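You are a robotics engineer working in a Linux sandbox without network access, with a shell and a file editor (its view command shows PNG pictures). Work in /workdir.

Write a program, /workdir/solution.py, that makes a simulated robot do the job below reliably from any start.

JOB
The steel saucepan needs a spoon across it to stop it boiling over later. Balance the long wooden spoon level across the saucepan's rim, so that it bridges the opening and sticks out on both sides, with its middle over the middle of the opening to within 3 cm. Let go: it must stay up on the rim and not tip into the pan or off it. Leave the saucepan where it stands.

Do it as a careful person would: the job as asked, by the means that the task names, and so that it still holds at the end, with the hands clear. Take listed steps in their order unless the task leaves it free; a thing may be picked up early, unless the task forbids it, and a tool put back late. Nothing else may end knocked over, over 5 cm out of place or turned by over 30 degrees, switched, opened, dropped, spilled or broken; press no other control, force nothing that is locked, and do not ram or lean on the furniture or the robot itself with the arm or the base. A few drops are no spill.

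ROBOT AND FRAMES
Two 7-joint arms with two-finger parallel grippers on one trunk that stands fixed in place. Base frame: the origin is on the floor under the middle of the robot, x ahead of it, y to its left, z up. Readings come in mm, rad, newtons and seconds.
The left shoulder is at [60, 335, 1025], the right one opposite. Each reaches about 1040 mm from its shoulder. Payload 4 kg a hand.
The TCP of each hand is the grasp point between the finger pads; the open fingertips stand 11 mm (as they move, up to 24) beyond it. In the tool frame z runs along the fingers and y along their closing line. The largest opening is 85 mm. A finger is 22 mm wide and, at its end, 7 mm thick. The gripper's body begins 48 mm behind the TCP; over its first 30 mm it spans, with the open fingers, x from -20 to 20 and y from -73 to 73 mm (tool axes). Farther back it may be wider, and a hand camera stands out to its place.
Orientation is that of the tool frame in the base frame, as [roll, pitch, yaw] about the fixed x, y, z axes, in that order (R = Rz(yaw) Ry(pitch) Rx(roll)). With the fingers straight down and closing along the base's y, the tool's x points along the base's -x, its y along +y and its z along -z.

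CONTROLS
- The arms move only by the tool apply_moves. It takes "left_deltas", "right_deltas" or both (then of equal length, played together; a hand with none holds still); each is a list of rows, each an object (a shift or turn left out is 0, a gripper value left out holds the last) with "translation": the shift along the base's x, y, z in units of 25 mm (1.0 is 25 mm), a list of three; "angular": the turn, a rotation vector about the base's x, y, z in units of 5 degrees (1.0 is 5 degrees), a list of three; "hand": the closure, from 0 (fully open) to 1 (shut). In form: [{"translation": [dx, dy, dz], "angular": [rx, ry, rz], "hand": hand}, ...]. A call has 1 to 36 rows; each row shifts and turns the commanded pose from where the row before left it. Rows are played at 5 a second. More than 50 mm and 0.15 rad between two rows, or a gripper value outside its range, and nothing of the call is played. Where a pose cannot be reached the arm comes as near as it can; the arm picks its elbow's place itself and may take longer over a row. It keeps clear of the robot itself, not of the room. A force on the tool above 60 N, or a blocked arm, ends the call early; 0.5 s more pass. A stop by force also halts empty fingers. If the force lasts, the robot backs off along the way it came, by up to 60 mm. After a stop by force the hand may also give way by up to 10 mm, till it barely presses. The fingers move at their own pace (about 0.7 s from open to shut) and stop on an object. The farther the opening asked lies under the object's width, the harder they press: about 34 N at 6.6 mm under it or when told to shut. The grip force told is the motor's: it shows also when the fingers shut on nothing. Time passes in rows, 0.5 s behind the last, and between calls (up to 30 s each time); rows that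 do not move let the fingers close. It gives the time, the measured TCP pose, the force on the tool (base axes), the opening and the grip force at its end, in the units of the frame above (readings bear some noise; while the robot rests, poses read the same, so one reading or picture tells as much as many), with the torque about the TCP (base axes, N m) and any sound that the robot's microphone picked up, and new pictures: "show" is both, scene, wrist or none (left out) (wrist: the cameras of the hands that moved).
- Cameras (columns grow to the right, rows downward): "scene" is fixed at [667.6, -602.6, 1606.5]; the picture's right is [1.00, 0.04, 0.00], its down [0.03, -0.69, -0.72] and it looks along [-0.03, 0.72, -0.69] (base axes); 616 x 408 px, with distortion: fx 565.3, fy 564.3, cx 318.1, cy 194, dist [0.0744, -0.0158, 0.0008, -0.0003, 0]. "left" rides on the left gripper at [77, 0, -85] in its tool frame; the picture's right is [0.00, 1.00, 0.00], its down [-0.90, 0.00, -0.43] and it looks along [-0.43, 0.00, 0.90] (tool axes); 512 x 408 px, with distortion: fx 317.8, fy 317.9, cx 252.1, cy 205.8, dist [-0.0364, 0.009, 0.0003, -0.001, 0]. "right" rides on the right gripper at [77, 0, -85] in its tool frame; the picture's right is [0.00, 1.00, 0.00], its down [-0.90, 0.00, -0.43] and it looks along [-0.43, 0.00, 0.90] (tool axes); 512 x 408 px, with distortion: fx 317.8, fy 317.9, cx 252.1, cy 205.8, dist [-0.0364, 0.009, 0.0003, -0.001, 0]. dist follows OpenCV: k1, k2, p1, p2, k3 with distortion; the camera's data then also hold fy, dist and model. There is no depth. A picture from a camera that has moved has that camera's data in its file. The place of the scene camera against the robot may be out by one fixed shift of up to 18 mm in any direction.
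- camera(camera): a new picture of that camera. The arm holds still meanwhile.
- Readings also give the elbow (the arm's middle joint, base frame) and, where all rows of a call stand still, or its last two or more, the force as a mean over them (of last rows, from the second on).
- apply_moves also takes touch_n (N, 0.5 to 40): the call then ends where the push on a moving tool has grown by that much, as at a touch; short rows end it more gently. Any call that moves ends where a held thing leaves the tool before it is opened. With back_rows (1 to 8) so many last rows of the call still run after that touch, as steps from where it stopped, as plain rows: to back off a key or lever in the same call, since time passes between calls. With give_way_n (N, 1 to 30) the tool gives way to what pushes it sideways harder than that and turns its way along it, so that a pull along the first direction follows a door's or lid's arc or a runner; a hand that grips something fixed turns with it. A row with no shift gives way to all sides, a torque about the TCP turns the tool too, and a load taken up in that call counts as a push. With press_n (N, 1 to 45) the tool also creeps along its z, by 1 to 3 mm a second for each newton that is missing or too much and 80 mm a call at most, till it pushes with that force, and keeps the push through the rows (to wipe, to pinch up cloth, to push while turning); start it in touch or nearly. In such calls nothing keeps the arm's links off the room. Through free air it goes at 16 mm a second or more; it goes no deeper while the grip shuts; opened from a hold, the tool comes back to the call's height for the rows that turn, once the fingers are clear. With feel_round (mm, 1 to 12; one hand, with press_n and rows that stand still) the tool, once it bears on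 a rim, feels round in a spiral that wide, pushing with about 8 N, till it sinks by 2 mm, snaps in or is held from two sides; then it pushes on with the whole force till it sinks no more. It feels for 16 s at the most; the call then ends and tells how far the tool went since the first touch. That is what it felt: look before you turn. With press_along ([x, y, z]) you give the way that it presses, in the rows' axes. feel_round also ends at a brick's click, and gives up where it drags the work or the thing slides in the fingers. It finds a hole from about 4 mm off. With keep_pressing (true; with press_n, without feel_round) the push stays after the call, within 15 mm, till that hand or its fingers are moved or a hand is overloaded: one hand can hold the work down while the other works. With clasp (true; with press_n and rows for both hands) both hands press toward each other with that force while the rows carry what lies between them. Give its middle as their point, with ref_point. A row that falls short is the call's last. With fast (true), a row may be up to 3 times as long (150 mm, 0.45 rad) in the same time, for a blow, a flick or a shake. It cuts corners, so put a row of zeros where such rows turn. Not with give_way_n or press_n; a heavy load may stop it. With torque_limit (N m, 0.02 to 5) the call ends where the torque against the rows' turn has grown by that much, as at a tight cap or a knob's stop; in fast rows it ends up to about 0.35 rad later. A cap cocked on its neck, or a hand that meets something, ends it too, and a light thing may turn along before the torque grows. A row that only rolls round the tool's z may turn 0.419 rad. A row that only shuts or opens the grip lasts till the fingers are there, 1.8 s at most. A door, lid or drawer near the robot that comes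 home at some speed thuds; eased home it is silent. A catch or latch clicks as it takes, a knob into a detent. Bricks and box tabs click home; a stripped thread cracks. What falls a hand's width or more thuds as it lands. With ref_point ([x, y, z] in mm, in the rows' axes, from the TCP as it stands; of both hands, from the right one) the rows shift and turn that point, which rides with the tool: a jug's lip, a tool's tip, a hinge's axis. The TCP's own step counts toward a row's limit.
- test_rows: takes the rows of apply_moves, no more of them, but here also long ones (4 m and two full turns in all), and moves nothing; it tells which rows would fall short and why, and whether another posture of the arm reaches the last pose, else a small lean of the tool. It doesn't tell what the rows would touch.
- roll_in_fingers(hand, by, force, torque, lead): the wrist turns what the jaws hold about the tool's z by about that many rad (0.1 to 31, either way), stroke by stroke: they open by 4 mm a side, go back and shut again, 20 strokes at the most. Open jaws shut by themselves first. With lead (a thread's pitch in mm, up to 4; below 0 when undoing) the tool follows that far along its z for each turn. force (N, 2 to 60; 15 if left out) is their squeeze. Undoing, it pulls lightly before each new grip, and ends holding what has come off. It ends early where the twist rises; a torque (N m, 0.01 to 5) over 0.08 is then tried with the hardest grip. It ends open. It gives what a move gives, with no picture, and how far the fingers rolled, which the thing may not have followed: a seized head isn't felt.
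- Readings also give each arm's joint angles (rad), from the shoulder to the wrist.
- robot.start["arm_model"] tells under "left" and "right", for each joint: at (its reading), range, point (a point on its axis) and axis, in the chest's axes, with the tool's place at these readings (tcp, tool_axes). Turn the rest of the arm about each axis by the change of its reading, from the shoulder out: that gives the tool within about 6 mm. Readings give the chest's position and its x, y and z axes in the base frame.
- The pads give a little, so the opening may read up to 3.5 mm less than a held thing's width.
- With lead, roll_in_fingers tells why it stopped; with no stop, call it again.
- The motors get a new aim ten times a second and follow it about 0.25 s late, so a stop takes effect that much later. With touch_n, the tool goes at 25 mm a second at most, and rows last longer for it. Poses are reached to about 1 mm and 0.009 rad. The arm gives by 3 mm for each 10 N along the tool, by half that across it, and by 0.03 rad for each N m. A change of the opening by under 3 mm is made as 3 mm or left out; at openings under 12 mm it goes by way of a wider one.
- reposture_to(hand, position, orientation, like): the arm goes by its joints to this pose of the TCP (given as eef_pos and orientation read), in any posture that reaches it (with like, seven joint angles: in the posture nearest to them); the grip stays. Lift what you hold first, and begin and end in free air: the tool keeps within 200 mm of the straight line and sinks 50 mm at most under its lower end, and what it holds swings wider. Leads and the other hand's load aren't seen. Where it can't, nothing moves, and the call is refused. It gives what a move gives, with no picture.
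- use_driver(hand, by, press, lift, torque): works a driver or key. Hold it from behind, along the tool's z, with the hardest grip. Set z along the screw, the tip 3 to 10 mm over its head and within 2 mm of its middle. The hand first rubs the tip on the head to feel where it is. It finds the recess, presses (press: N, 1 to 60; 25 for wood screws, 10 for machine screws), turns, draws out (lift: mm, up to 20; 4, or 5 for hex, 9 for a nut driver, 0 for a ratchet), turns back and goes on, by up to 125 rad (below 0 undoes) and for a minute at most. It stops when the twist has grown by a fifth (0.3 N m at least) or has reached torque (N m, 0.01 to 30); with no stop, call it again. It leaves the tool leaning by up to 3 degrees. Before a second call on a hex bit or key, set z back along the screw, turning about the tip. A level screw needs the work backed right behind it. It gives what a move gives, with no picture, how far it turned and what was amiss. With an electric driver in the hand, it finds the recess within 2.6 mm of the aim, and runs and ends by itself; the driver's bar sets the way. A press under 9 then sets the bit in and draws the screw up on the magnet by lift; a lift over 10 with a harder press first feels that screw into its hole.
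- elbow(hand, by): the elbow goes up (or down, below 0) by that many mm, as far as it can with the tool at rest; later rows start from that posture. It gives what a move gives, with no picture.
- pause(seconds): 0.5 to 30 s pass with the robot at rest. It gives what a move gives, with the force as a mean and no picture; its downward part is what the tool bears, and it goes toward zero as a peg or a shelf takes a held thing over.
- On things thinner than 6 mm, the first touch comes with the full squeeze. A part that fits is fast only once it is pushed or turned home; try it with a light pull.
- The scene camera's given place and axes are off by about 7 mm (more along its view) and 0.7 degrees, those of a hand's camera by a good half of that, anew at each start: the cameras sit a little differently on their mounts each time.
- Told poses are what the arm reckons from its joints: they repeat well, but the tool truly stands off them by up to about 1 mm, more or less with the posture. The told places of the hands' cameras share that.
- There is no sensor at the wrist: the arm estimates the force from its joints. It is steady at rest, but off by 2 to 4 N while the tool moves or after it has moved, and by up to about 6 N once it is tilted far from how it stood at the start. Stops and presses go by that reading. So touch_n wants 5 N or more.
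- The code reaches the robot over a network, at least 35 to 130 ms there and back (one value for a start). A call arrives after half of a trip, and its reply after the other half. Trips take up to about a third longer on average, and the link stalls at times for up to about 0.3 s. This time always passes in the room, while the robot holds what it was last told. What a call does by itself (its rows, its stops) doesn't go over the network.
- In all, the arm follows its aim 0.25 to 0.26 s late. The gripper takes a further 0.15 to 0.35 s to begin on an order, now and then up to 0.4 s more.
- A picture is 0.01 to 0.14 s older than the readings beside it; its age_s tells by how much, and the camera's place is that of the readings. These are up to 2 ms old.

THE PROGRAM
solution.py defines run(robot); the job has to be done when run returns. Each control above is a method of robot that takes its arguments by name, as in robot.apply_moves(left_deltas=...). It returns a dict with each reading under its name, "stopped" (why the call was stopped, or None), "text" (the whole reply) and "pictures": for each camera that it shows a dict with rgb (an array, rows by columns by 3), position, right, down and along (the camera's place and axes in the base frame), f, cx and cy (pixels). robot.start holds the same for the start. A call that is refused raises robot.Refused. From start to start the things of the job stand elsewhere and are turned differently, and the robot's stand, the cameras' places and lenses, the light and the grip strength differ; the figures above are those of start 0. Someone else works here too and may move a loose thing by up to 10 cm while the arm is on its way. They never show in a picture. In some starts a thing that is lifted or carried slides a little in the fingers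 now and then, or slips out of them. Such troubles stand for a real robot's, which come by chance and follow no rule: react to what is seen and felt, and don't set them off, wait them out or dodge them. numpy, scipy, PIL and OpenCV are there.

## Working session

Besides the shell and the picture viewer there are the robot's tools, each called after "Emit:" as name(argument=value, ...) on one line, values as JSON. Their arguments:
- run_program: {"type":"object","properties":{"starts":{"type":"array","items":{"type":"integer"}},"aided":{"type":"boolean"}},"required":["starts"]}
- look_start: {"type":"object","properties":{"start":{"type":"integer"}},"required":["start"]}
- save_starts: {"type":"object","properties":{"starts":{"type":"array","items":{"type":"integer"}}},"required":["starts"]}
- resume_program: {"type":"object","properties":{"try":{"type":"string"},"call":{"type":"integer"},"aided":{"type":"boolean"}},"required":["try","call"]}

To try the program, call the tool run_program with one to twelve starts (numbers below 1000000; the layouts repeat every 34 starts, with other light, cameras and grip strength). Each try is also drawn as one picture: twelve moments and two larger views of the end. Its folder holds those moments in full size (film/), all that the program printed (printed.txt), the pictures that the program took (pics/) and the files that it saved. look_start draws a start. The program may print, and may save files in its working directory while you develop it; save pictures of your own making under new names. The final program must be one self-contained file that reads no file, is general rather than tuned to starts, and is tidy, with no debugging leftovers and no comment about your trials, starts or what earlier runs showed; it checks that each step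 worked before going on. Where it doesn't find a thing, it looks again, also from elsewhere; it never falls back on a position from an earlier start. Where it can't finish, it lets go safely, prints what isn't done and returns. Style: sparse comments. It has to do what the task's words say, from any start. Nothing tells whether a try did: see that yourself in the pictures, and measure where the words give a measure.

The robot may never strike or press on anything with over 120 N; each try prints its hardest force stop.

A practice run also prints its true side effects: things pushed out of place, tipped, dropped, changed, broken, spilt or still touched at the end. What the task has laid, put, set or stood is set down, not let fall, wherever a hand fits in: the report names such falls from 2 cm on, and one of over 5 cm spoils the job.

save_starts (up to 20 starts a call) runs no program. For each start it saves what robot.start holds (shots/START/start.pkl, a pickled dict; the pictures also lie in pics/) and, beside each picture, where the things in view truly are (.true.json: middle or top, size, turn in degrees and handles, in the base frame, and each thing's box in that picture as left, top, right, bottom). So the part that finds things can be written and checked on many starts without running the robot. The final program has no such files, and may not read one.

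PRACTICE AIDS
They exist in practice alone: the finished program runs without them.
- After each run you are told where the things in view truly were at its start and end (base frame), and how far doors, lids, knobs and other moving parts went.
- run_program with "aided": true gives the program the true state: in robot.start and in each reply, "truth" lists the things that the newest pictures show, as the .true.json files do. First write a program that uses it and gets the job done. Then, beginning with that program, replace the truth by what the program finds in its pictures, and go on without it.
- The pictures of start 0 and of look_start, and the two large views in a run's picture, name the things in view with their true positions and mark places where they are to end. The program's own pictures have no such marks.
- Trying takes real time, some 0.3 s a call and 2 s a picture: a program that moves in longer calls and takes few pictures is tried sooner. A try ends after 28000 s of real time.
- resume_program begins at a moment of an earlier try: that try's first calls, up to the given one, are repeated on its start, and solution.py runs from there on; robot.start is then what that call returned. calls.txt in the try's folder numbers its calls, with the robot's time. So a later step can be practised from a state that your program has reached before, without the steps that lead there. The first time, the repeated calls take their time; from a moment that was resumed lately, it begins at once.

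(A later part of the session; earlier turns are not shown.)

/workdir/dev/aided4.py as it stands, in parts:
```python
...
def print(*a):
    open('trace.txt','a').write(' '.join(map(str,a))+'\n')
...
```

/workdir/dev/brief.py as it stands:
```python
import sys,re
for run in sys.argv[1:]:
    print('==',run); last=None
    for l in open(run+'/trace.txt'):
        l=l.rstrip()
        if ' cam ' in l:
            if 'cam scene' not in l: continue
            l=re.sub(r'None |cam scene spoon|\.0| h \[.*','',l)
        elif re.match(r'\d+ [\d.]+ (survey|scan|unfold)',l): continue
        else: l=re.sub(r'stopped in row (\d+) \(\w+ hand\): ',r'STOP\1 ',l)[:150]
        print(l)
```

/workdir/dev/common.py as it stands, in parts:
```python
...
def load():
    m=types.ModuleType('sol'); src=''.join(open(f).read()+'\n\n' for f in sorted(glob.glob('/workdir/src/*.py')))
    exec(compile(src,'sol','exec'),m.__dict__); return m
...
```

Emit:
run_program(starts=[4,16,17,18,20,21,23,24,25,26], aided=true)

```text
start 4: the program ran to its end; ended at 107 s after 91 calls; force stops 0; side effects: none; picture: runs/014_start4/film.png
truly, at the start (base frame, mm): wooden spoon middle [505.0, 160.0, 922.0], turned -90.0 degrees; saucepan middle [817.0, -38.0, 963.0], turned 90.0 degrees
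truly, at the end (base frame, mm): wooden spoon middle [807.0, -119.0, 1014.0], turned -42.0 degrees; saucepan middle [817.0, -38.0, 963.0], turned 90.0 degrees; cereal bowl middle [700.0, -423.0, 948.0], turned 180.0 degrees
truly, parts that move: towel drawer slides from 0 (shut) to 400 (open) mm: 0 at the start, 0 to 0 on the way, 0 at the end; spray bottle trigger turns from 0 (shut) to 20 (open) degrees: -0 at the start, -0 to -0 on the way, -0 at the end
DROP at 51.0
Looking again: test drop.
The spoon lies across the rim, its middle 3 mm from the middle of the opening.

start 16: the program ran to its end; ended at 112 s after 91 calls; force stops 0; side effects: none; picture: runs/014_start16/film.png
truly, at the start (base frame, mm): wooden spoon middle [579.0, -79.0, 922.0], turned -90.0 degrees; saucepan middle [843.0, -294.0, 963.0], turned 0.0 degrees
truly, at the end (base frame, mm): wooden spoon middle [763.0, -289.0, 1014.0], turned -145.0 degrees; saucepan middle [843.0, -294.0, 963.0], turned 0.0 degrees
truly, parts that move: towel drawer slides from 0 (shut) to 400 (open) mm: 0 at the start, 0 to 0 on the way, 0 at the end; spray bottle trigger turns from 0 (shut) to 20 (open) degrees: -0 at the start, -0 to -0 on the way, -0 at the end
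DROP at 76.0
Looking again: test drop.
The spoon lies across the rim, its middle 5 mm from the middle of the opening.

start 17: the program ran to its end; ended at 104 s after 91 calls; force stops 0; side effects: none; picture: runs/014_start17/film.png
truly, at the start (base frame, mm): wooden spoon middle [578.0, -4.0, 922.0], turned -90.0 degrees; saucepan middle [697.0, -322.0, 963.0], turned 0.0 degrees
truly, at the end (base frame, mm): wooden spoon middle [618.0, -321.0, 1014.0], turned -102.0 degrees; saucepan middle [697.0, -322.0, 963.0], turned 0.0 degrees; cereal bowl middle [700.0, -524.0, 948.0], turned 180.0 degrees
truly, parts that move: towel drawer slides from 0 (shut) to 400 (open) mm: 0 at the start, 0 to 0 on the way, 0 at the end
DROP at 75.0
Looking again: test drop.
The spoon lies across the rim, its middle 6 mm from the middle of the opening.

start 18: the program ran to its end; ended at 340 s after 318 calls; force stops 0; side effects: none; picture: runs/014_start18/film.png
truly, at the start (base frame, mm): wooden spoon middle [565.0, -25.0, 922.0], turned -90.0 degrees; saucepan middle [811.0, -200.0, 963.0], turned 0.0 degrees
truly, at the end (base frame, mm): wooden spoon middle [729.0, -207.0, 1014.0], turned -72.0 degrees; saucepan middle [811.0, -205.0, 963.0], turned 0.0 degrees; cereal bowl middle [668.0, -500.0, 948.0], turned 180.0 degrees
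truly, parts that move: towel drawer slides from 0 (shut) to 400 (open) mm: 0 at the start, 0 to 0 on the way, 0 at the end; spray bottle trigger turns from 0 (shut) to 20 (open) degrees: -0 at the start, -0 to -0 on the way, -0 at the end
DROP at 69.0
Looking again: test drop.
Looking again: the spoon isn't where it was seen.
Looking again: the spoon slipped out of the fingers.
Looking again: the spoon slipped out of the fingers.
Looking again: the spoon didn't come to rest on the rim.
Looking again: the spoon slipped out of the fingers.
Looking again: the spoon isn't where it was seen.
The spoon lies across the rim, its middle 3 mm from the middle of the opening.

start 20: the program ran to its end; ended at 133 s after 115 calls; force stops 0; side effects: none; picture: runs/014_start20/film.png
truly, at the start (base frame, mm): wooden spoon middle [526.0, -288.0, 922.0], turned -90.0 degrees; saucepan middle [726.0, -213.0, 963.0], turned 77.0 degrees
truly, at the end (base frame, mm): wooden spoon middle [705.0, -288.0, 1014.0], turned -66.0 degrees; saucepan middle [726.0, -213.0, 963.0], turned 77.0 degrees
truly, parts that move: towel drawer slides from 0 (shut) to 400 (open) mm: 0 at the start, 0 to 0 on the way, 0 at the end
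Looking again: the spoon isn't where it was seen.
DROP at 81.0
Looking again: test drop.
The spoon lies across the rim, its middle 7 mm from the middle of the opening.

start 21: the program ran to its end; ended at 195 s after 180 calls; force stops 0; side effects: saucepan was pushed out of place; picture: runs/014_start21/film.png
truly, at the start (base frame, mm): wooden spoon middle [510.0, -30.0, 922.0], turned -90.0 degrees; saucepan middle [605.0, -328.0, 963.0], turned 8.0 degrees; cereal bowl middle [581.0, -550.0, 948.0], turned 180.0 degrees
truly, at the end (base frame, mm): wooden spoon middle [534.0, -394.0, 1014.0], turned -84.0 degrees; saucepan middle [610.0, -382.0, 963.0], turned 17.0 degrees; cereal bowl middle [582.0, -556.0, 948.0], turned -179.0 degrees; spray bottle trigger middle [900.0, -78.0, 1139.0], turned to -0.0 degrees (shut 0.0, open 20.0)
truly, parts that move: spray bottle trigger turns from 0 (shut) to 20 (open) degrees: -0 at the start, -0 to -0 on the way, -0 at the end; towel drawer slides from 0 (shut) to 400 (open) mm: 0 at the start, 0 to 0 on the way, 0 at the end
DROP at 98.0
Looking again: test drop.
Looking again: the spoon didn't come to rest on the rim.
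The spoon lies across the rim, its middle 9 mm from the middle of the opening.

start 23: the program ran to its end; ended at 108 s after 91 calls; force stops 0; side effects: none; picture: runs/014_start23/film.png
truly, at the start (base frame, mm): wooden spoon middle [668.0, 52.0, 923.0], turned -90.0 degrees; saucepan middle [724.0, -287.0, 963.0], turned 1.0 degrees; cereal bowl middle [619.0, -500.0, 948.0], turned -180.0 degrees
truly, at the end (base frame, mm): wooden spoon middle [640.0, -274.0, 1014.0], turned -72.0 degrees; saucepan middle [724.0, -287.0, 963.0], turned 1.0 degrees; cereal bowl middle [619.0, -500.0, 948.0], turned -180.0 degrees; spray bottle trigger middle [937.0, -28.0, 1139.0], turned to -0.0 degrees (shut 0.0, open 20.0)
truly, parts that move: spray bottle trigger turns from 0 (shut) to 20 (open) degrees: -0 at the start, -0 to -0 on the way, -0 at the end; towel drawer slides from 0 (shut) to 400 (open) mm: 0 at the start, 0 to 0 on the way, 0 at the end
DROP at 44.0
Looking again: test drop.
The spoon lies across the rim, its middle 12 mm from the middle of the opening.

start 24: the program ran to its end; ended at 118 s after 90 calls; force stops 0; side effects: none; picture: runs/014_start24/film.png
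truly, at the start (base frame, mm): wooden spoon middle [561.0, 56.0, 923.0], turned -90.0 degrees; saucepan middle [705.0, -200.0, 963.0], turned 0.0 degrees; cereal bowl middle [562.0, -500.0, 948.0], turned -180.0 degrees
truly, at the end (base frame, mm): wooden spoon middle [619.0, -193.0, 1014.0], turned -61.0 degrees; saucepan middle [705.0, -200.0, 963.0], turned 0.0 degrees; spray bottle trigger middle [881.0, -28.0, 1139.0], turned to -0.0 degrees (shut 0.0, open 20.0); cereal bowl middle [562.0, -500.0, 948.0], turned -180.0 degrees
truly, parts that move: spray bottle trigger turns from 0 (shut) to 20 (open) degrees: -0 at the start, -0 to -0 on the way, -0 at the end; towel drawer slides from 0 (shut) to 400 (open) mm: 0 at the start, 0 to 0 on the way, 0 at the end
DROP at 103.0
Looking again: test drop.
The spoon lies across the rim, its middle 7 mm from the middle of the opening.

start 25: the program ran to its end; ended at 104 s after 90 calls; force stops 0; side effects: none; picture: runs/014_start25/film.png
truly, at the start (base frame, mm): wooden spoon middle [661.0, -18.0, 922.0], turned -90.0 degrees; saucepan middle [872.0, -150.0, 963.0], turned 0.0 degrees
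truly, at the end (base frame, mm): wooden spoon middle [779.0, -142.0, 1014.0], turned -55.0 degrees; saucepan middle [872.0, -150.0, 963.0], turned 0.0 degrees; cereal bowl middle [729.0, -450.0, 948.0], turned 180.0 degrees
truly, parts that move: towel drawer slides from 0 (shut) to 400 (open) mm: 0 at the start, 0 to 0 on the way, 0 at the end; spray bottle trigger turns from 0 (shut) to 20 (open) degrees: -0 at the start, -0 to -0 on the way, -0 at the end
DROP at 81.0
Looking again: test drop.
The spoon lies across the rim, its middle 12 mm from the middle of the opening.

start 26: the program ran to its end; ended at 152 s after 122 calls; force stops 0; side effects: none; picture: runs/014_start26/film.png
truly, at the start (base frame, mm): wooden spoon middle [546.0, -20.0, 922.0], turned -90.0 degrees; saucepan middle [739.0, -200.0, 963.0], turned 0.0 degrees; cereal bowl middle [596.0, -500.0, 948.0], turned -180.0 degrees
truly, at the end (base frame, mm): wooden spoon middle [652.0, -198.0, 1014.0], turned -78.0 degrees; saucepan middle [739.0, -200.0, 963.0], turned 0.0 degrees; cereal bowl middle [596.0, -500.0, 948.0], turned -180.0 degrees; spray bottle trigger middle [915.0, -28.0, 1139.0], turned to -0.0 degrees (shut 0.0, open 20.0)
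truly, parts that move: spray bottle trigger turns from 0 (shut) to 20 (open) degrees: -0 at the start, -0 to -0 on the way, -0 at the end; towel drawer slides from 0 (shut) to 400 (open) mm: 0 at the start, 0 to 0 on the way, 0 at the end
Looking again: the spoon slipped out of the fingers.
DROP at 74.0
Looking again: test drop.
The spoon lies across the rim, its middle 2 mm from the middle of the opening.
```

```bash
cd /workdir; cat > dev/panmoves.py <<'E'
import json,sys
for run in sys.argv[1:]:
    L=json.load(open(run+'/log.json')); p={}
    for e in L:
        for t in e['truth'] or []:
            if t['name']!='wooden spoon':
                if t['name'] in p and max(abs(a-b) for a,b in zip(t['centre'],p[t['name']]))>0: print(run,e['n'],e['tag'],t['name'],p[t['name']],'->',t['centre'],t.get('yaw'))
                p[t['name']]=t['centre']
E
python dev/panmoves.py runs/014_*; python dev/brief.py runs/014_start21 | sed -n 26,125p | cut -c1-120
```

```text
runs/014_start18 157 place/move saucepan [811.0, -200.0, 963.0] -> [811.0, -201.0, 963.0] 0.0
runs/014_start18 170 place/feel_down saucepan [811.0, -201.0, 963.0] -> [811.0, -200.0, 963.0] 0.0
runs/014_start18 209 put_back saucepan [811.0, -200.0, 963.0] -> [811.0, -205.0, 963.0] 0.0
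runs/014_start21 69 place/move saucepan [605.0, -328.0, 963.0] -> [610.0, -382.0, 963.0] 17.0
runs/014_start21 69 place/move cereal bowl [581.0, -550.0, 948.0] -> [582.0, -556.0, 948.0] -179.0
35 53.2 _drop/fingers left [526.6, -222.2, 1048.1] w 30.0 F [2.3, -3.1, -0.2] j [0.6, 0.7, -0.1, 1.1, -0.7, 0.9, 1.3]
36 54.3 withdraw left [526.7, -221.5, 1087.8] w 30.0 F [-0.1, -4.9, -0.2] j [0.6, 0.7, -0.1, 1.0, -0.7, 1.0, 1.2]
45 survey  [532, -193, 985] yaw -89 tilt 35 [904, 1066]
      find_spoon [ 539.8 -190.5  980.6] yaw -88.7 pitch 26.2
      find_pan [ 531.1 -334.5 1005.7] 8
      plan cost 1.9 right s 0 face -8 lean 29 yaw -90
50 68.3  left [496.3, 113.9, 1363.4] w 85.2 F [1.8, -3.7, -1.2] j [1.2, -0.2, 0.7, 1.4, -0.0, 1.0, -0.7]
51 72.3 pick/move right [536.1, -183.0, 1113.0] w 36.0 F [-3.4, 0.2, -0.1] j [0.7, 0.7, -0.2, 1.1, 1.0, 1.9, -2.4]
54 pick/confirm/sight  [532, -193, 985] yaw -89 tilt 35 [904, 1066]
      find_pan [ 529.8 -341.8 1005.7] 8
      track_spoon [ 537.3 -200.   981.1] yaw -88.7 pitch 26.6
55 75.1 pick/move right [523.1, -155.6, 1014.9] w 36.0 F [-3.6, 1.9, -0.6] j [0.8, 0.8, -0.1, 1.3, 0.9, 1.8, -2.6]
58 pick/confirm/sight  [532, -193, 985] yaw -89 tilt 35 [904, 1066]
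      find_pan [ 532.1 -336.8 1005.7] 8
      track_spoon [ 537.  -200.2  982.1] yaw -88.5 pitch 26.7
59 77.8 pick/move right [533.4, -192.7, 991.8] w 36.0 F [-4.7, 1.8, 0.4] j [0.7, 0.8, -0.2, 1.4, 0.9, 1.7, -2.6]
62 pick/confirm/sight  [532, -193, 985] yaw -89 tilt 35 [904, 1066]
      find_pan [ 532.1 -336.2 1005.7] 8
      track_spoon [ 536.9 -200.3  983. ] yaw -88.5 pitch 26.8
63 81.7 pick/fingers right [532.4, -193.1, 992.1] w 11.2 F [-4.8, 1.7, 0.3] j [0.7, 0.8, -0.2, 1.4, 0.9, 1.7, -2.6]
64 83.9 lift/move right [532.7, -193.0, 1103.8] w 11.2 F [-2.1, 0.8, -1.3] j [0.7, 0.7, -0.1, 1.2, 0.9, 1.8, -2.4]
67 place/sight  [539, -192, 1081] yaw -89 tilt 37 [999, 1162]
      find_pan [ 527.5 -343.8 1005.7] 6
      track_spoon [ 538.9 -190.5 1094.6] yaw -89.0 pitch 25.9
68 87.2 place/move right [532.9, -196.6, 1034.6] w 11.2 F [-4.1, 2.2, -2.2] j [0.5, 0.5, -0.2, 1.5, 0.7, 1.4, -2.6]
69 89.0 place/move right [520.1, -344.6, 1033.7] w 11.2 F [-4.5, 2.1, -1.4] j [0.2, 0.3, -0.1, 1.8, 0.7, 1.1, -2.4]
72 place/sight  [527, -330, 1015] yaw -90 tilt 22 [994, 1036]
      find_pan [ 534.6 -407.8 1005.7] 16
      track_spoon [ 527.4 -318.1 1027.1] yaw -89.5 pitch -1.5
73 91.0 place/move right [520.1, -344.1, 1034.9] w 11.2 F [-4.8, 2.4, -1.7] j [0.3, 0.3, -0.1, 1.8, 0.8, 1.1, -2.4]
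74 92.4 place/move right [527.0, -428.3, 1034.2] w 11.2 F [-2.3, 1.5, -2.0] j [0.1, 0.3, -0.1, 1.8, 0.8, 1.0, -2.3]
77 place/sight  [534, -408, 1016] yaw -90 tilt 21 [998, 1034]
      find_pan None
      track_spoon [ 533.9 -408.6 1026.1] yaw -91.1 pitch 0.1
78 94.4 place/move right [527.1, -427.7, 1035.7] w 11.2 F [-2.2, 1.6, -2.0] j [0.1, 0.3, -0.1, 1.8, 0.8, 1.0, -2.3]
79 95.2 place/move right [528.6, -422.4, 1035.5] w 11.2 F [-2.6, 0.7, -2.1] j [0.1, 0.3, -0.1, 1.8, 0.8, 1.0, -2.2]
80 96.7 place/feel_down right [528.2, -421.8, 1032.5] w 11.2 F [-2.4, 1.1, -1.2] j [0.1, 0.3, -0.1, 1.8, 0.8, 1.0, -2.3]
81 97.9 place/feel_down right [528.2, -421.8, 1032.5] w 11.2 F [-2.5, 1.2, -1.2] j [0.1, 0.3, -0.1, 1.8, 0.8, 1.0, -2.3]
84 place/sight  [534, -402, 1015] yaw -89 tilt 21 [998, 1031]
      find_pan None
      track_spoon [ 535.1 -405.3 1023.7] yaw -89.3 pitch 0.7
85 99.7 place/move right [527.9, -421.9, 1035.4] w 11.2 F [-2.7, 1.3, -3.0] j [0.1, 0.2, -0.1, 1.8, 0.8, 1.0, -2.2]
86 100.5 place/move right [527.9, -418.7, 1036.4] w 11.2 F [-2.7, 1.4, -2.1] j [0.1, 0.3, -0.1, 1.8, 0.8, 1.0, -2.3]
87 102.1 place/feel_down right [527.6, -418.8, 1032.2] w 11.2 F [-2.4, 0.9, -1.2] j [0.1, 0.3, -0.1, 1.8, 0.8, 1.0, -2.3
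88 103.3 place/feel_down right [527.5, -418.7, 1032.2] w 11.2 F [-2.8, 1.2, -1.1] j [0.1, 0.3, -0.1, 1.8, 0.8, 1.0, -2.3
91 place/sight  [534, -399, 1015] yaw -90 tilt 21 [998, 1031]
      find_pan None
      track_spoon [ 535.1 -403.4 1022.9] yaw -89.7 pitch 1.0
92 105.2 place/move right [527.9, -418.9, 1037.1] w 11.2 F [-1.8, 1.0, -2.3] j [0.1, 0.2, -0.1, 1.8, 0.7, 1.0, -2.2]
93 106.0 place/move right [526.7, -417.4, 1035.5] w 11.2 F [-2.1, 1.0, -2.1] j [0.1, 0.3, -0.1, 1.8, 0.7, 1.0, -2.2]
94 107.4 place/feel_down right [526.3, -417.2, 1032.4] w 11.2 F [-2.1, 1.7, -0.8] j [0.1, 0.3, -0.1, 1.8, 0.7, 1.0, -2.3
95 108.6 place/feel_down right [526.4, -417.1, 1032.4] w 11.2 F [-1.9, 1.5, -0.4] j [0.1, 0.3, -0.1, 1.8, 0.7, 1.0, -2.3
98 place/sight  [533, -397, 1015] yaw -90 tilt 20 [998, 1031]
      find_pan None
      track_spoon [ 534.2 -402.3 1022.7] yaw -90.2 pitch 1.4
99 110.6 place/move right [526.8, -417.5, 1037.3] w 11.2 F [-1.5, 0.9, -2.6] j [0.1, 0.2, -0.1, 1.8, 0.7, 1.0, -2.2]
100 111.4 place/move right [526.9, -416.0, 1035.8] w 11.2 F [-2.1, 1.3, -2.1] j [0.1, 0.2, -0.1, 1.8, 0.7, 1.0, -2.2]
101 112.8 place/feel_down right [526.6, -416.6, 1032.5] w 11.2 F [-2.7, 1.7, -0.3] j [0.1, 0.3, -0.1, 1.8, 0.7, 1.0, -2.
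102 114.1 place/feel_down right [526.5, -416.6, 1032.4] w 11.2 F [-2.3, 1.5, -0.6] j [0.1, 0.2, -0.1, 1.8, 0.7, 1.0, -2.
105 place/sight  [533, -396, 1015] yaw -91 tilt 20 [999, 1031]
      find_pan None
      track_spoon [ 534.6 -403.8 1022.5] yaw -90.0 pitch 2.8
106 116.1 place/move right [527.3, -417.1, 1036.2] w 11.2 F [-2.7, 1.4, -0.9] j [0.1, 0.2, -0.1, 1.8, 0.7, 1.0, -2.2]
107 116.9 place/move right [525.8, -415.7, 1037.3] w 11.2 F [-3.0, 1.1, -1.0] j [0.1, 0.2, -0.1, 1.8, 0.7, 1.0, -2.2]
108 118.4 place/feel_down right [526.1, -415.6, 1032.7] w 11.2 F [-3.9, 0.6, 0.1] j [0.1, 0.2, -0.1, 1.8, 0.7, 1.0, -2.2
109 119.6 place/feel_down right [526.4, -415.4, 1032.8] w 11.2 F [-4.7, 0.8, 0.1] j [0.1, 0.2, -0.1, 1.8, 0.7, 1.0, -2.2
112 place/sight  [534, -394, 1015] yaw -92 tilt 20 [999, 1030]
      find_pan None
      track_spoon [ 534.7 -386.3 1022.4] yaw -91.8 pitch 0.7
113 121.7 place/move right [525.8, -415.6, 1037.0] w 11.2 F [-4.1, 0.7, -1.5] j [0.1, 0.2, -0.1, 1.8, 0.6, 1.0, -2.1]
114 122.5 place/move right [526.9, -431.3, 1037.3] w 11.2 F [-4.6, 0.8, -0.2] j [0.0, 0.2, -0.1, 1.8, 0.6, 0.9, -2.1]
115 124.2 place/feel_down right [527.0, -431.0, 1032.8] w 11.2 F [-4.4, 0.7, 0.2] j [0.0, 0.2, -0.1, 1.8, 0.6, 0.9, -2.1
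116 125.4 place/feel_down right [527.1, -431.0, 1032.8] w 11.2 F [-4.2, 0.8, 0.3] j [0.0, 0.2, -0.1, 1.8, 0.6, 0.9, -2.1
117 126.8 put_back right [527.0, -430.8, 1112.2] w 11.2 F [-1.3, 0.7, -0.9] j [0.0, 0.2, -0.1, 1.6, 0.5, 1.1, -1.9]
118 129.3 put_back right [532.6, -193.0, 1111.9] w 11.2 F [-4.7, 0.4, -3.0] j [0.7, 0.7, -0.1, 1.2, 1.0, 1.9, -2.4]
119 131.1 put_back right [532.6, -193.7, 1003.9] w 11.2 F [-2.2, 0.7, -0.7] j [0.7, 0.8, -0.2, 1.4, 0.9, 1.7, -2.6]
120 133.5 put_back/feel_down right [532.5, -192.4, 986.1] w 11.2 F [-2.0, 0.8, -0.5] j [0.7, 0.8, -0.1, 1.4, 0.9, 1.7, -
121 135.3 put_back/fingers right [532.4, -192.5, 986.4] w 36.0 F [-1.6, 2.0, -1.8] j [0.7, 0.8, -0.1, 1.4, 0.9, 1.7, -2.
122 136.5 withdraw right [523.3, -163.5, 1003.9] w 36.0 F [-3.3, 0.6, -2.0] j [0.7, 0.8, -0.1, 1.3, 0.9, 1.7, -2.6]
123 137.7 withdraw right [524.0, -163.2, 1061.2] w 36.0 F [-3.5, 0.8, -3.3] j [0.8, 0.7, -0.1, 1.2, 0.9, 1.8, -2.5]
132 survey  [539, -170, 922] yaw -84 tilt 13 [909, 935]
      find_spoon [ 547.2 -166.6  914.9] yaw -83.3 pitch 0.2
      find_pan [ 539.7 -403.9 1005.7] 18
      plan cost 1.7 right s 20 face 0 lean 35 yaw -84
137 152.5  left [495.2, 91.4, 1362.5] w 85.2 F [4.8, -3.5, 0.6] j [1.4, -0.2, 0.8, 1.4, 0.1, 1.0, -0.8]
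138 156.1 pick/move right [549.0, -182.4, 1056.1] w 36.0 F [-2.2, 0.5, -1.6] j [0.6, 0.7, -0.0, 1.0, 0.5, 1.7, -2.1]
141 pick/confirm/sight  [539, -170, 922] yaw -84 tilt 13 [909, 935]
      find_pan None
      track_spoon [ 544.5 -176.1  918.9] yaw -83.6 pitch 0.4
142 158.4 pick/move right [546.4, -191.3, 984.1] w 36.0 F [-3.3, 1.2, -0.7] j [0.6, 0.7, -0.0, 1.2, 0.5, 1.5, -2.2]
145 pick/confirm/sight  [539, -170, 922] yaw -84 tilt 13 [909, 935]
      find_pan None
      track_spoon [ 544.  -175.9  918.8] yaw -83.6 pitch 0.5
146 160.5 pick/move right [545.7, -190.6, 952.3] w 36.0 F [-4.0, 2.2, -1.5] j [0.6, 0.7, 0.0, 1.3, 0.5, 1.5, -2.2]
147 162.9 pick/feel_down right [546.0, -190.7, 939.1] w 36.0 F [-3.6, 1.7, 0.9] j [0.6, 0.7, 0.0, 1.3, 0.5, 1.4, -2.2] S
148 164.2 pick/feel_down right [545.9, -190.4, 939.1] w 36.0 F [-3.7, 2.2, 1.0] j [0.6, 0.7, 0.0, 1.3, 0.5, 1.4, -2.2] S
151 pick/confirm/sight  [539, -170, 922] yaw -84 tilt 13 [909, 935]
      find_pan None
      track_spoon [ 543.7 -175.4  918.6] yaw -83.6 pitch 1.1
152 168.6 pick/fingers right [545.8, -190.5, 940.2] w 10.8 F [-3.7, 1.6, 2.8] j [0.6, 0.7, 0.0, 1.3, 0.5, 1.4, -2.2]
```

View /workdir/runs/014_start21/film.png

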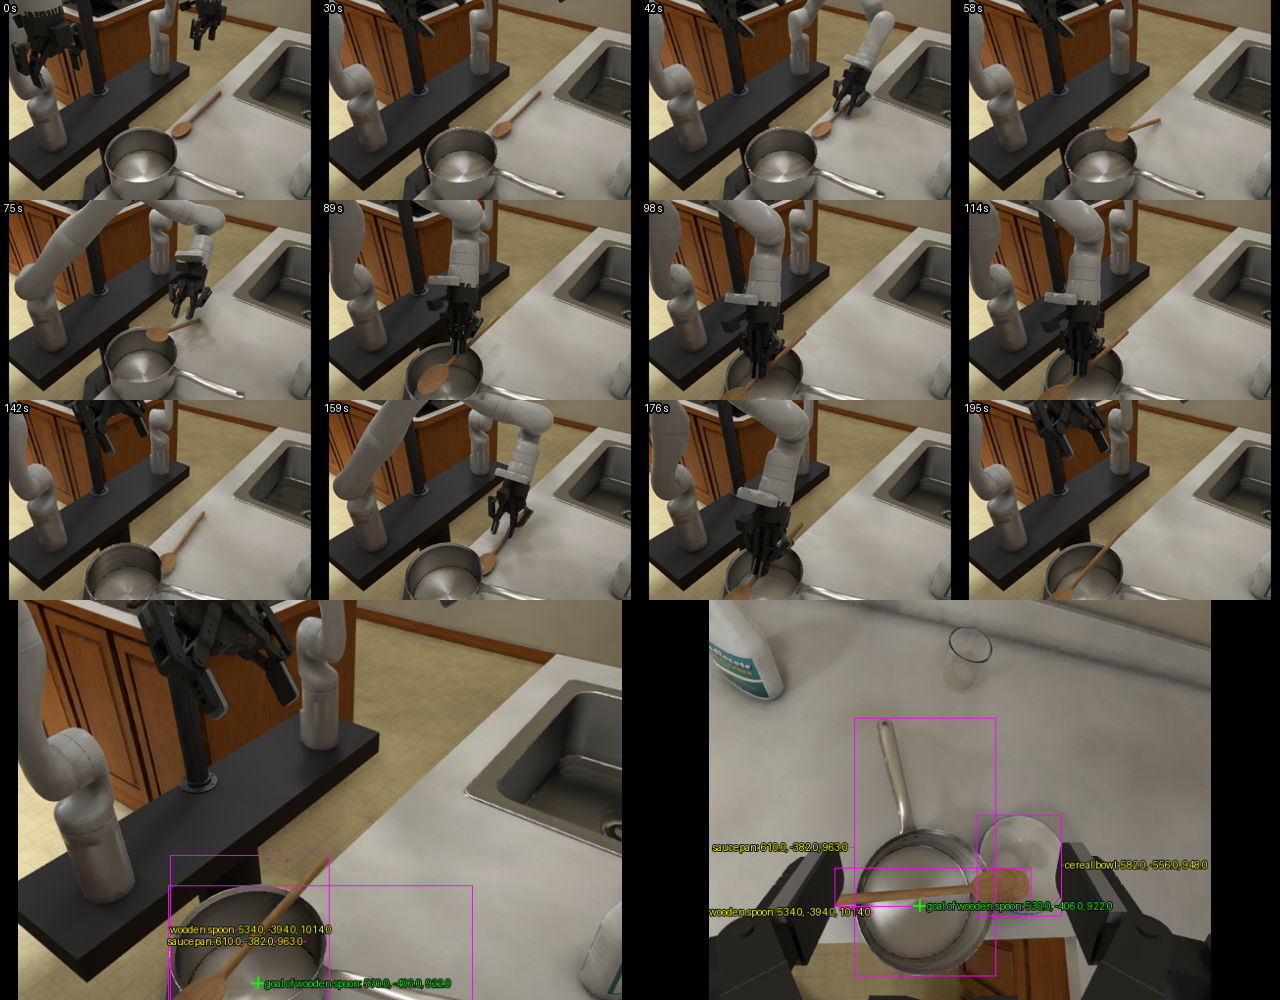

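```bash
cd /workdir && ls && wc -l src/* && cat src/e_job.py
```

```text
build.py
dev
mine
mont.py
pics
runs
sheet.py
shots
solution.py
src
start0
truth.py
  212 src/a_see.py
   51 src/b_pan.py
   24 src/c_clutter.py
  201 src/d_plan.py
  274 src/e_job.py
  762 total
class Setback(Exception):
    """A step didn't work out; the job starts over from a new look."""


def fingertip_reach(opening):
    return 24.5 - 13.5 * ((opening - 11) / 74) ** 2


def lookout(camera, target_y, lean):
    """The tool pose that puts its camera there, rolled toward the counter at target_y."""
    axes = tool_axes(0.0, rad(lean), np.clip(np.arctan2(target_y - camera[1], 480), -0.7, 0.7))
    return Pose(np.array(camera) - axes @ CAMERA_ON_TOOL, axes)


class Job:
    def __init__(self, robot):
        self.robot = robot
        self.readings = dict(robot.start)
        self.focus = np.mean([self.tool(arm).at[1] for arm in SIDES])
        self.level = None
        self.level_felt = False
        self.holder = None
        self.failures = []

    def tool(self, arm):
        return Pose(np.array(self.readings[arm + "_eef_pos"], float),
                    Rotation.from_euler("xyz", self.readings[arm + "_orientation"]).as_matrix())

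    def note(self, reply):
        self.readings.update(reply)
        if self.holder and self.readings[self.holder + "_width"] < 5:
            self.holder = None
            raise Setback("the spoon slipped out of the fingers")
        return reply

    def look(self, *cameras):
        return [View(name, self.note(self.robot.camera(camera=name))["pictures"][name]) for name in cameras]

    def travel(self, arm, goal, step=35.0, opening=None, **options):
        """Go straight toward the pose; returns why the robot stopped early, if it did."""
        start = self.tool(arm)
        marks = path(arm, start, goal, np.linspace(0, 1, 9)).axes
        turn = Rotation.from_matrix(marks[1:] @ marks[:-1].transpose(0, 2, 1)).magnitude().max() * 8
        count = int(max(np.linalg.norm(goal.at - start.at) / step, turn / 0.1)) + 1
        shares = np.linspace(0, 1, count + 1)
        if count > 4 and not options:
            shares = 0.5 * shares + 0.25 * (1 - np.cos(np.pi * shares))
        way = path(arm, start, goal, shares)
        turns = Rotation.from_matrix(way.axes[1:] @ way.axes[:-1].transpose(0, 2, 1)).as_rotvec(degrees=True)
        rows = [{"translation": (shift / 25).tolist(), "angular": (spin / 5).tolist()}
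                for shift, spin in zip(np.diff(way.at, axis=0), turns)]
        if opening is not None:
            rows[0]["hand"] = 1 - opening / FULL_OPENING
        for first in range(0, count, 36):
            stopped = self.note(self.robot.apply_moves(**{arm + "_deltas": rows[first:first + 36]}, **options))["stopped"]
            if stopped:
                return stopped
        return None

    def move(self, arm, goal, step=35.0, opening=None):
        for _ in range(2):
            stopped = self.travel(arm, goal, step, opening)
            if stopped:
                break
            if np.linalg.norm(self.tool(arm).at - goal.at) < 4:
                return
        raise Setback(f"the {arm} hand didn't get where it should ({stopped or 'out of reach'})")

    def fingers(self, arm, *openings):
        rows = [{"hand": 1 - opening / FULL_OPENING} for opening in openings]
        return self.note(self.robot.apply_moves(**{arm + "_deltas": rows}))[arm + "_width"]

    def feel_down(self, arm, lowest):
        """Lower the tool till it bears on something. The force reading is rough, so only a stop that repeats counts."""
        previous = np.inf
        for _ in range(8):
            if not self.travel(arm, lowest, step=2.0, touch_n=5):
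                return False
            height = self.tool(arm).at[2]
            if height > previous - 1:
                return True
            previous = height
        return False

    def lookouts(self, middle, lean):
        right = max(middle - 230, -330)
        places = {"left": max(middle + 230, right + 380), "right": right}
        return {arm: lookout([520, y, 1410], middle + 60 * SIDES[arm], lean) for arm, y in places.items()}

    def unfold(self):
        """Swing both arms up over the counter, with the elbows up and the wrists untwisted."""
        for arm, pose in self.lookouts(self.focus, 31).items():
            with contextlib.suppress(self.robot.Refused):
                self.note(self.robot.reposture_to(hand=arm, position=pose.at.tolist(),
                                                  orientation=Rotation.from_matrix(pose.axes).as_euler("xyz").tolist(),
                                                  like=joint_angles(arm, pose)[0].tolist()))

    def survey(self):
        """Find the spoon and the pan, from other places too if need be. Returns them and the hands' last views."""
        for shift in (0, 140, -140, 350, -350):
            views = []
            for lean in (31, 45):
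                poses = self.lookouts(self.focus + shift, lean)
                for arm in sorted(SIDES, key=lambda arm: SIDES[arm] * (self.tool(arm).at[1] - poses[arm].at[1])):
                    self.travel(arm, poses[arm], opening=FULL_OPENING)
                views += self.look(*SIDES)
            views += self.look("scene")
            known = self.level is not None
            spoon = find_spoon(views, self.level + np.arange(-8, 220, 8.0) if known else np.arange(700, 1150, 8.0))
            if spoon is None:
                continue
            level = self.level if known else spoon.at[2] - SHAFT_RADIUS
            pan = find_pan(views, level)
            if pan is not None:
                self.level, self.focus = level, (spoon.at[1] + pan.at[1]) / 2
                return spoon, pan, dict(zip(SIDES, views[2:]))
        raise Setback("the spoon and the pan weren't both found")

    def scan(self, views):
        """Step each camera aside for a stereo pair, to learn what else stands on the counter."""
        points = []
        for arm, first in views.items():
            tool = self.tool(arm)
            self.travel(arm, Pose(tool.at - 75 * first.axes[0], tool.axes), step=20)
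            points.append(find_clutter(first, *self.look(arm), self.level))
        return np.vstack(points)

    def sight(self, arm, spoon, pan, pivot):
        """Look again at the spoon by this hand (None if it isn't there) and at the pan, which the arm may hide."""
        views = self.look(arm, *(name for name in (*SIDES, "scene") if name != arm))
        seen = find_pan(views, self.level)
        if seen and np.linalg.norm(seen.at - pan.at) < 130:
            pan = Pan(seen.at, pan.heading)
        return track_spoon(views, spoon, pivot), pan

    def confirm(self, scene, arm, grip):
        """Correct the spoon's place from close by, and make sure that nothing has been moved."""
        spoon, pan = self.sight(arm, scene.spoon, scene.pan, grip.along)
        if spoon is None or np.linalg.norm((placed(spoon, SPOON_BALLS) - placed(scene.spoon, SPOON_BALLS))[:, :2], axis=1).max() > 15:
            raise Setback("the spoon isn't where it was seen")
        if np.linalg.norm(pan.at - scene.pan.at) > 20:
            raise Setback("the pan isn't where it was seen")
        scene.spoon = scene.settled(spoon)

    def pick(self, scene, arm, grip):
        def grasp(height):
            return raised(compose(scene.spoon, grip.before), height)

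        self.move(arm, grasp(max(scene.lift() + 10, 60)), opening=grip.opening)
        self.confirm(scene, arm, grip)
        self.move(arm, grasp(45) if scene.flat else backed(grasp(0), 45), 25)
        self.confirm(scene, arm, grip)
        if scene.flat:
            self.move(arm, grasp(14), 20)
            if not self.feel_down(arm, grasp(-18)):
                raise Setback("the fingertips didn't find the counter")
            sink = (fingertip_reach(NARROW_OPENING) - fingertip_reach(grip.opening)) * abs(grasp(0).axes[2, 2])
            if sink > 0.5:
                self.move(arm, raised(self.tool(arm), sink))
        else:
            self.move(arm, grasp(0), 10)
        tool = self.tool(arm)
        self.confirm(scene, arm, grip)
        if abs((grasp(0).at - tool.at) @ scene.spoon.axes[:, 1]) > 8:
            raise Setback("the spoon isn't between the fingers")
        if not 7 < self.fingers(arm, *np.arange(grip.opening - 4.5, 8, -4.5), 0, 0) < 17:
            self.fingers(arm, grip.opening + 10)
            raise Setback("the fingers didn't close on the shaft")
        self.holder = arm
        if scene.flat and not self.level_felt:
            self.level, self.level_felt = (tool.at + tool.axes @ PAD_CORNER)[2], True
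            scene.pan = Pan(np.r_[scene.pan.at[:2], self.level + PAN_HEIGHT], scene.pan.heading)

    def lift(self, scene, arm, grip, yaw):
        """Raise the spoon above the rim, after taking it toward the pan low over the counter for as long as there is room."""
        tool = self.tool(arm)
        if scene.flat:
            self.move(arm, Pose(tool.at + 22 * UP + scene.sidestep(compose(tool, invert(grip.after))), tool.axes), 11)
            goal = raised(compose(seat(scene.pan, yaw), grip.after), 22 - PAN_HEIGHT)
            way = path(arm, self.tool(arm), goal, np.linspace(0, 1, 21))
            things = ((way, hand_balls(NARROW_OPENING)), (compose(way, invert(grip.after)), SPOON_BALLS))
            room = np.min([gap(*thing) for gap in (scene.pan_gap, scene.clutter_gap) for thing in things], 0)
            last = np.argmax((room < 60) | (strain(arm, way) == np.inf)) - 1
            if last > 0:
                self.move(arm, Pose(way.at[last], way.axes[last]), 25)
        self.move(arm, raised(self.tool(arm), tool.at[2] + scene.lift() - self.tool(arm).at[2]), 20)

    def place(self, pan, arm, grip, yaw):
        """Level the spoon, centre it over the pan and lower it, and let go once it is seen to rest on the rim."""
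        held = compose(invert(grip.after), PINCH_ROLL)
        # Pressed down by its tail, the spoon would be levered up over the rim before the touch is felt.
        depth = 12 if abs(grip.along) < 70 else 1
        for _ in range(8):
            tool = self.tool(arm)
            spoon, pan = self.sight(arm, compose(tool, held), pan, grip.along)
            if spoon is None:
                raise Setback("the spoon isn't seen in the hand")
            held, goal = compose(invert(tool), spoon), seat(pan, yaw)
            aside, above = np.linalg.norm((spoon.at - goal.at)[:2]), spoon.at[2] - goal.at[2]
            if aside < 10 and abs(above) < 6 and abs(spoon.axes[2, 0]) < 0.06:
                self.holder = None
                self.fingers(arm, 16, 22, 28, 34, 34)
                return
            levelled = Pose(spoon.at - above * UP, frame_along(spoon.axes[:, 0] * [1, 1, 0]))
            for pose, step in ((levelled, 10), (goal, 25)):
                self.move(arm, raised(compose(pose, invert(held)), CARRY_MARGIN), step)
            if aside < 20:
                self.feel_down(arm, raised(compose(goal, invert(held)), -depth))
        raise Setback("the spoon didn't come to rest on the rim")

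    def put_back(self, arm, pickup, height):
        """Set the held spoon down where it was taken up."""
        if self.tool(arm).at[2] > pickup.at[2] + 30:
            self.travel(arm, raised(self.tool(arm), max(pickup.at[2] + height - self.tool(arm).at[2], 0)), 20)
            self.travel(arm, raised(pickup, height), 25)
        self.travel(arm, raised(pickup, 12), 20)
        self.feel_down(arm, raised(pickup, -6))
        self.holder = None
        self.fingers(arm, 20, NARROW_OPENING, NARROW_OPENING)

    def withdraw(self, arm):
        """Draw the fingers off the shaft, backward if they hold it from the side, and raise the hand above the rim."""
        if abs(self.tool(arm).axes[2, 1]) > 0.2:
            self.travel(arm, backed(self.tool(arm), 35), 12)
        tool = self.tool(arm)
        self.travel(arm, raised(tool, max(40, self.level + PAN_HEIGHT + 55 - tool.at[2])), 20)

    def attempt(self, scene):
        plan = scene.plan(self.failures)
        if plan is None:
            raise Setback("there is no safe way to take the spoon to the pan")
        self.failures.append(plan)
        arm, idle = sorted(SIDES, key=lambda name: name != plan.arm)
        self.travel(idle, lookout([500, np.clip(self.focus + 450 * SIDES[idle], -370, 600), 1450], self.focus, 40))
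        try:
            self.pick(scene, arm, plan.grip)
            pickup = self.tool(arm)
            try:
                self.lift(scene, arm, plan.grip, plan.yaw)
                self.place(scene.pan, arm, plan.grip, plan.yaw)
            finally:
                if self.holder:
                    self.put_back(arm, pickup, scene.lift() + 8)
        finally:
            self.withdraw(arm)

    def work(self):
        """Returns None once the spoon is seen to lie across the rim, else what went wrong last."""
        self.unfold()
        trouble = None
        for tries_left in range(8, -1, -1):
            spoon, pan, views = self.survey()
            miss = spoon.at - pan.at - SHAFT_RADIUS * UP
            if np.hypot(*miss[:2]) < 22 and abs(miss[2]) < 16 and abs(spoon.axes[2, 0]) < 0.1:
                print(f"The spoon lies across the rim, its middle {np.hypot(*miss[:2]):.0f} mm from the middle of the opening.")
                return None
            if not tries_left:
                return trouble
            try:
                self.attempt(Scene(spoon, pan, self.level, self.scan(views)))
                trouble = "it didn't stay where it was laid"
                self.focus = pan.at[1]
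            except Setback as setback:
                trouble = str(setback)
                print(f"Looking again: {trouble}.")


def run(robot):
    try:
        trouble = Job(robot).work()
    except (Setback, robot.Refused) as error:
        trouble = str(error)
    if trouble:
        print(f"Not done: the spoon isn't balanced across the saucepan ({trouble}).")
```

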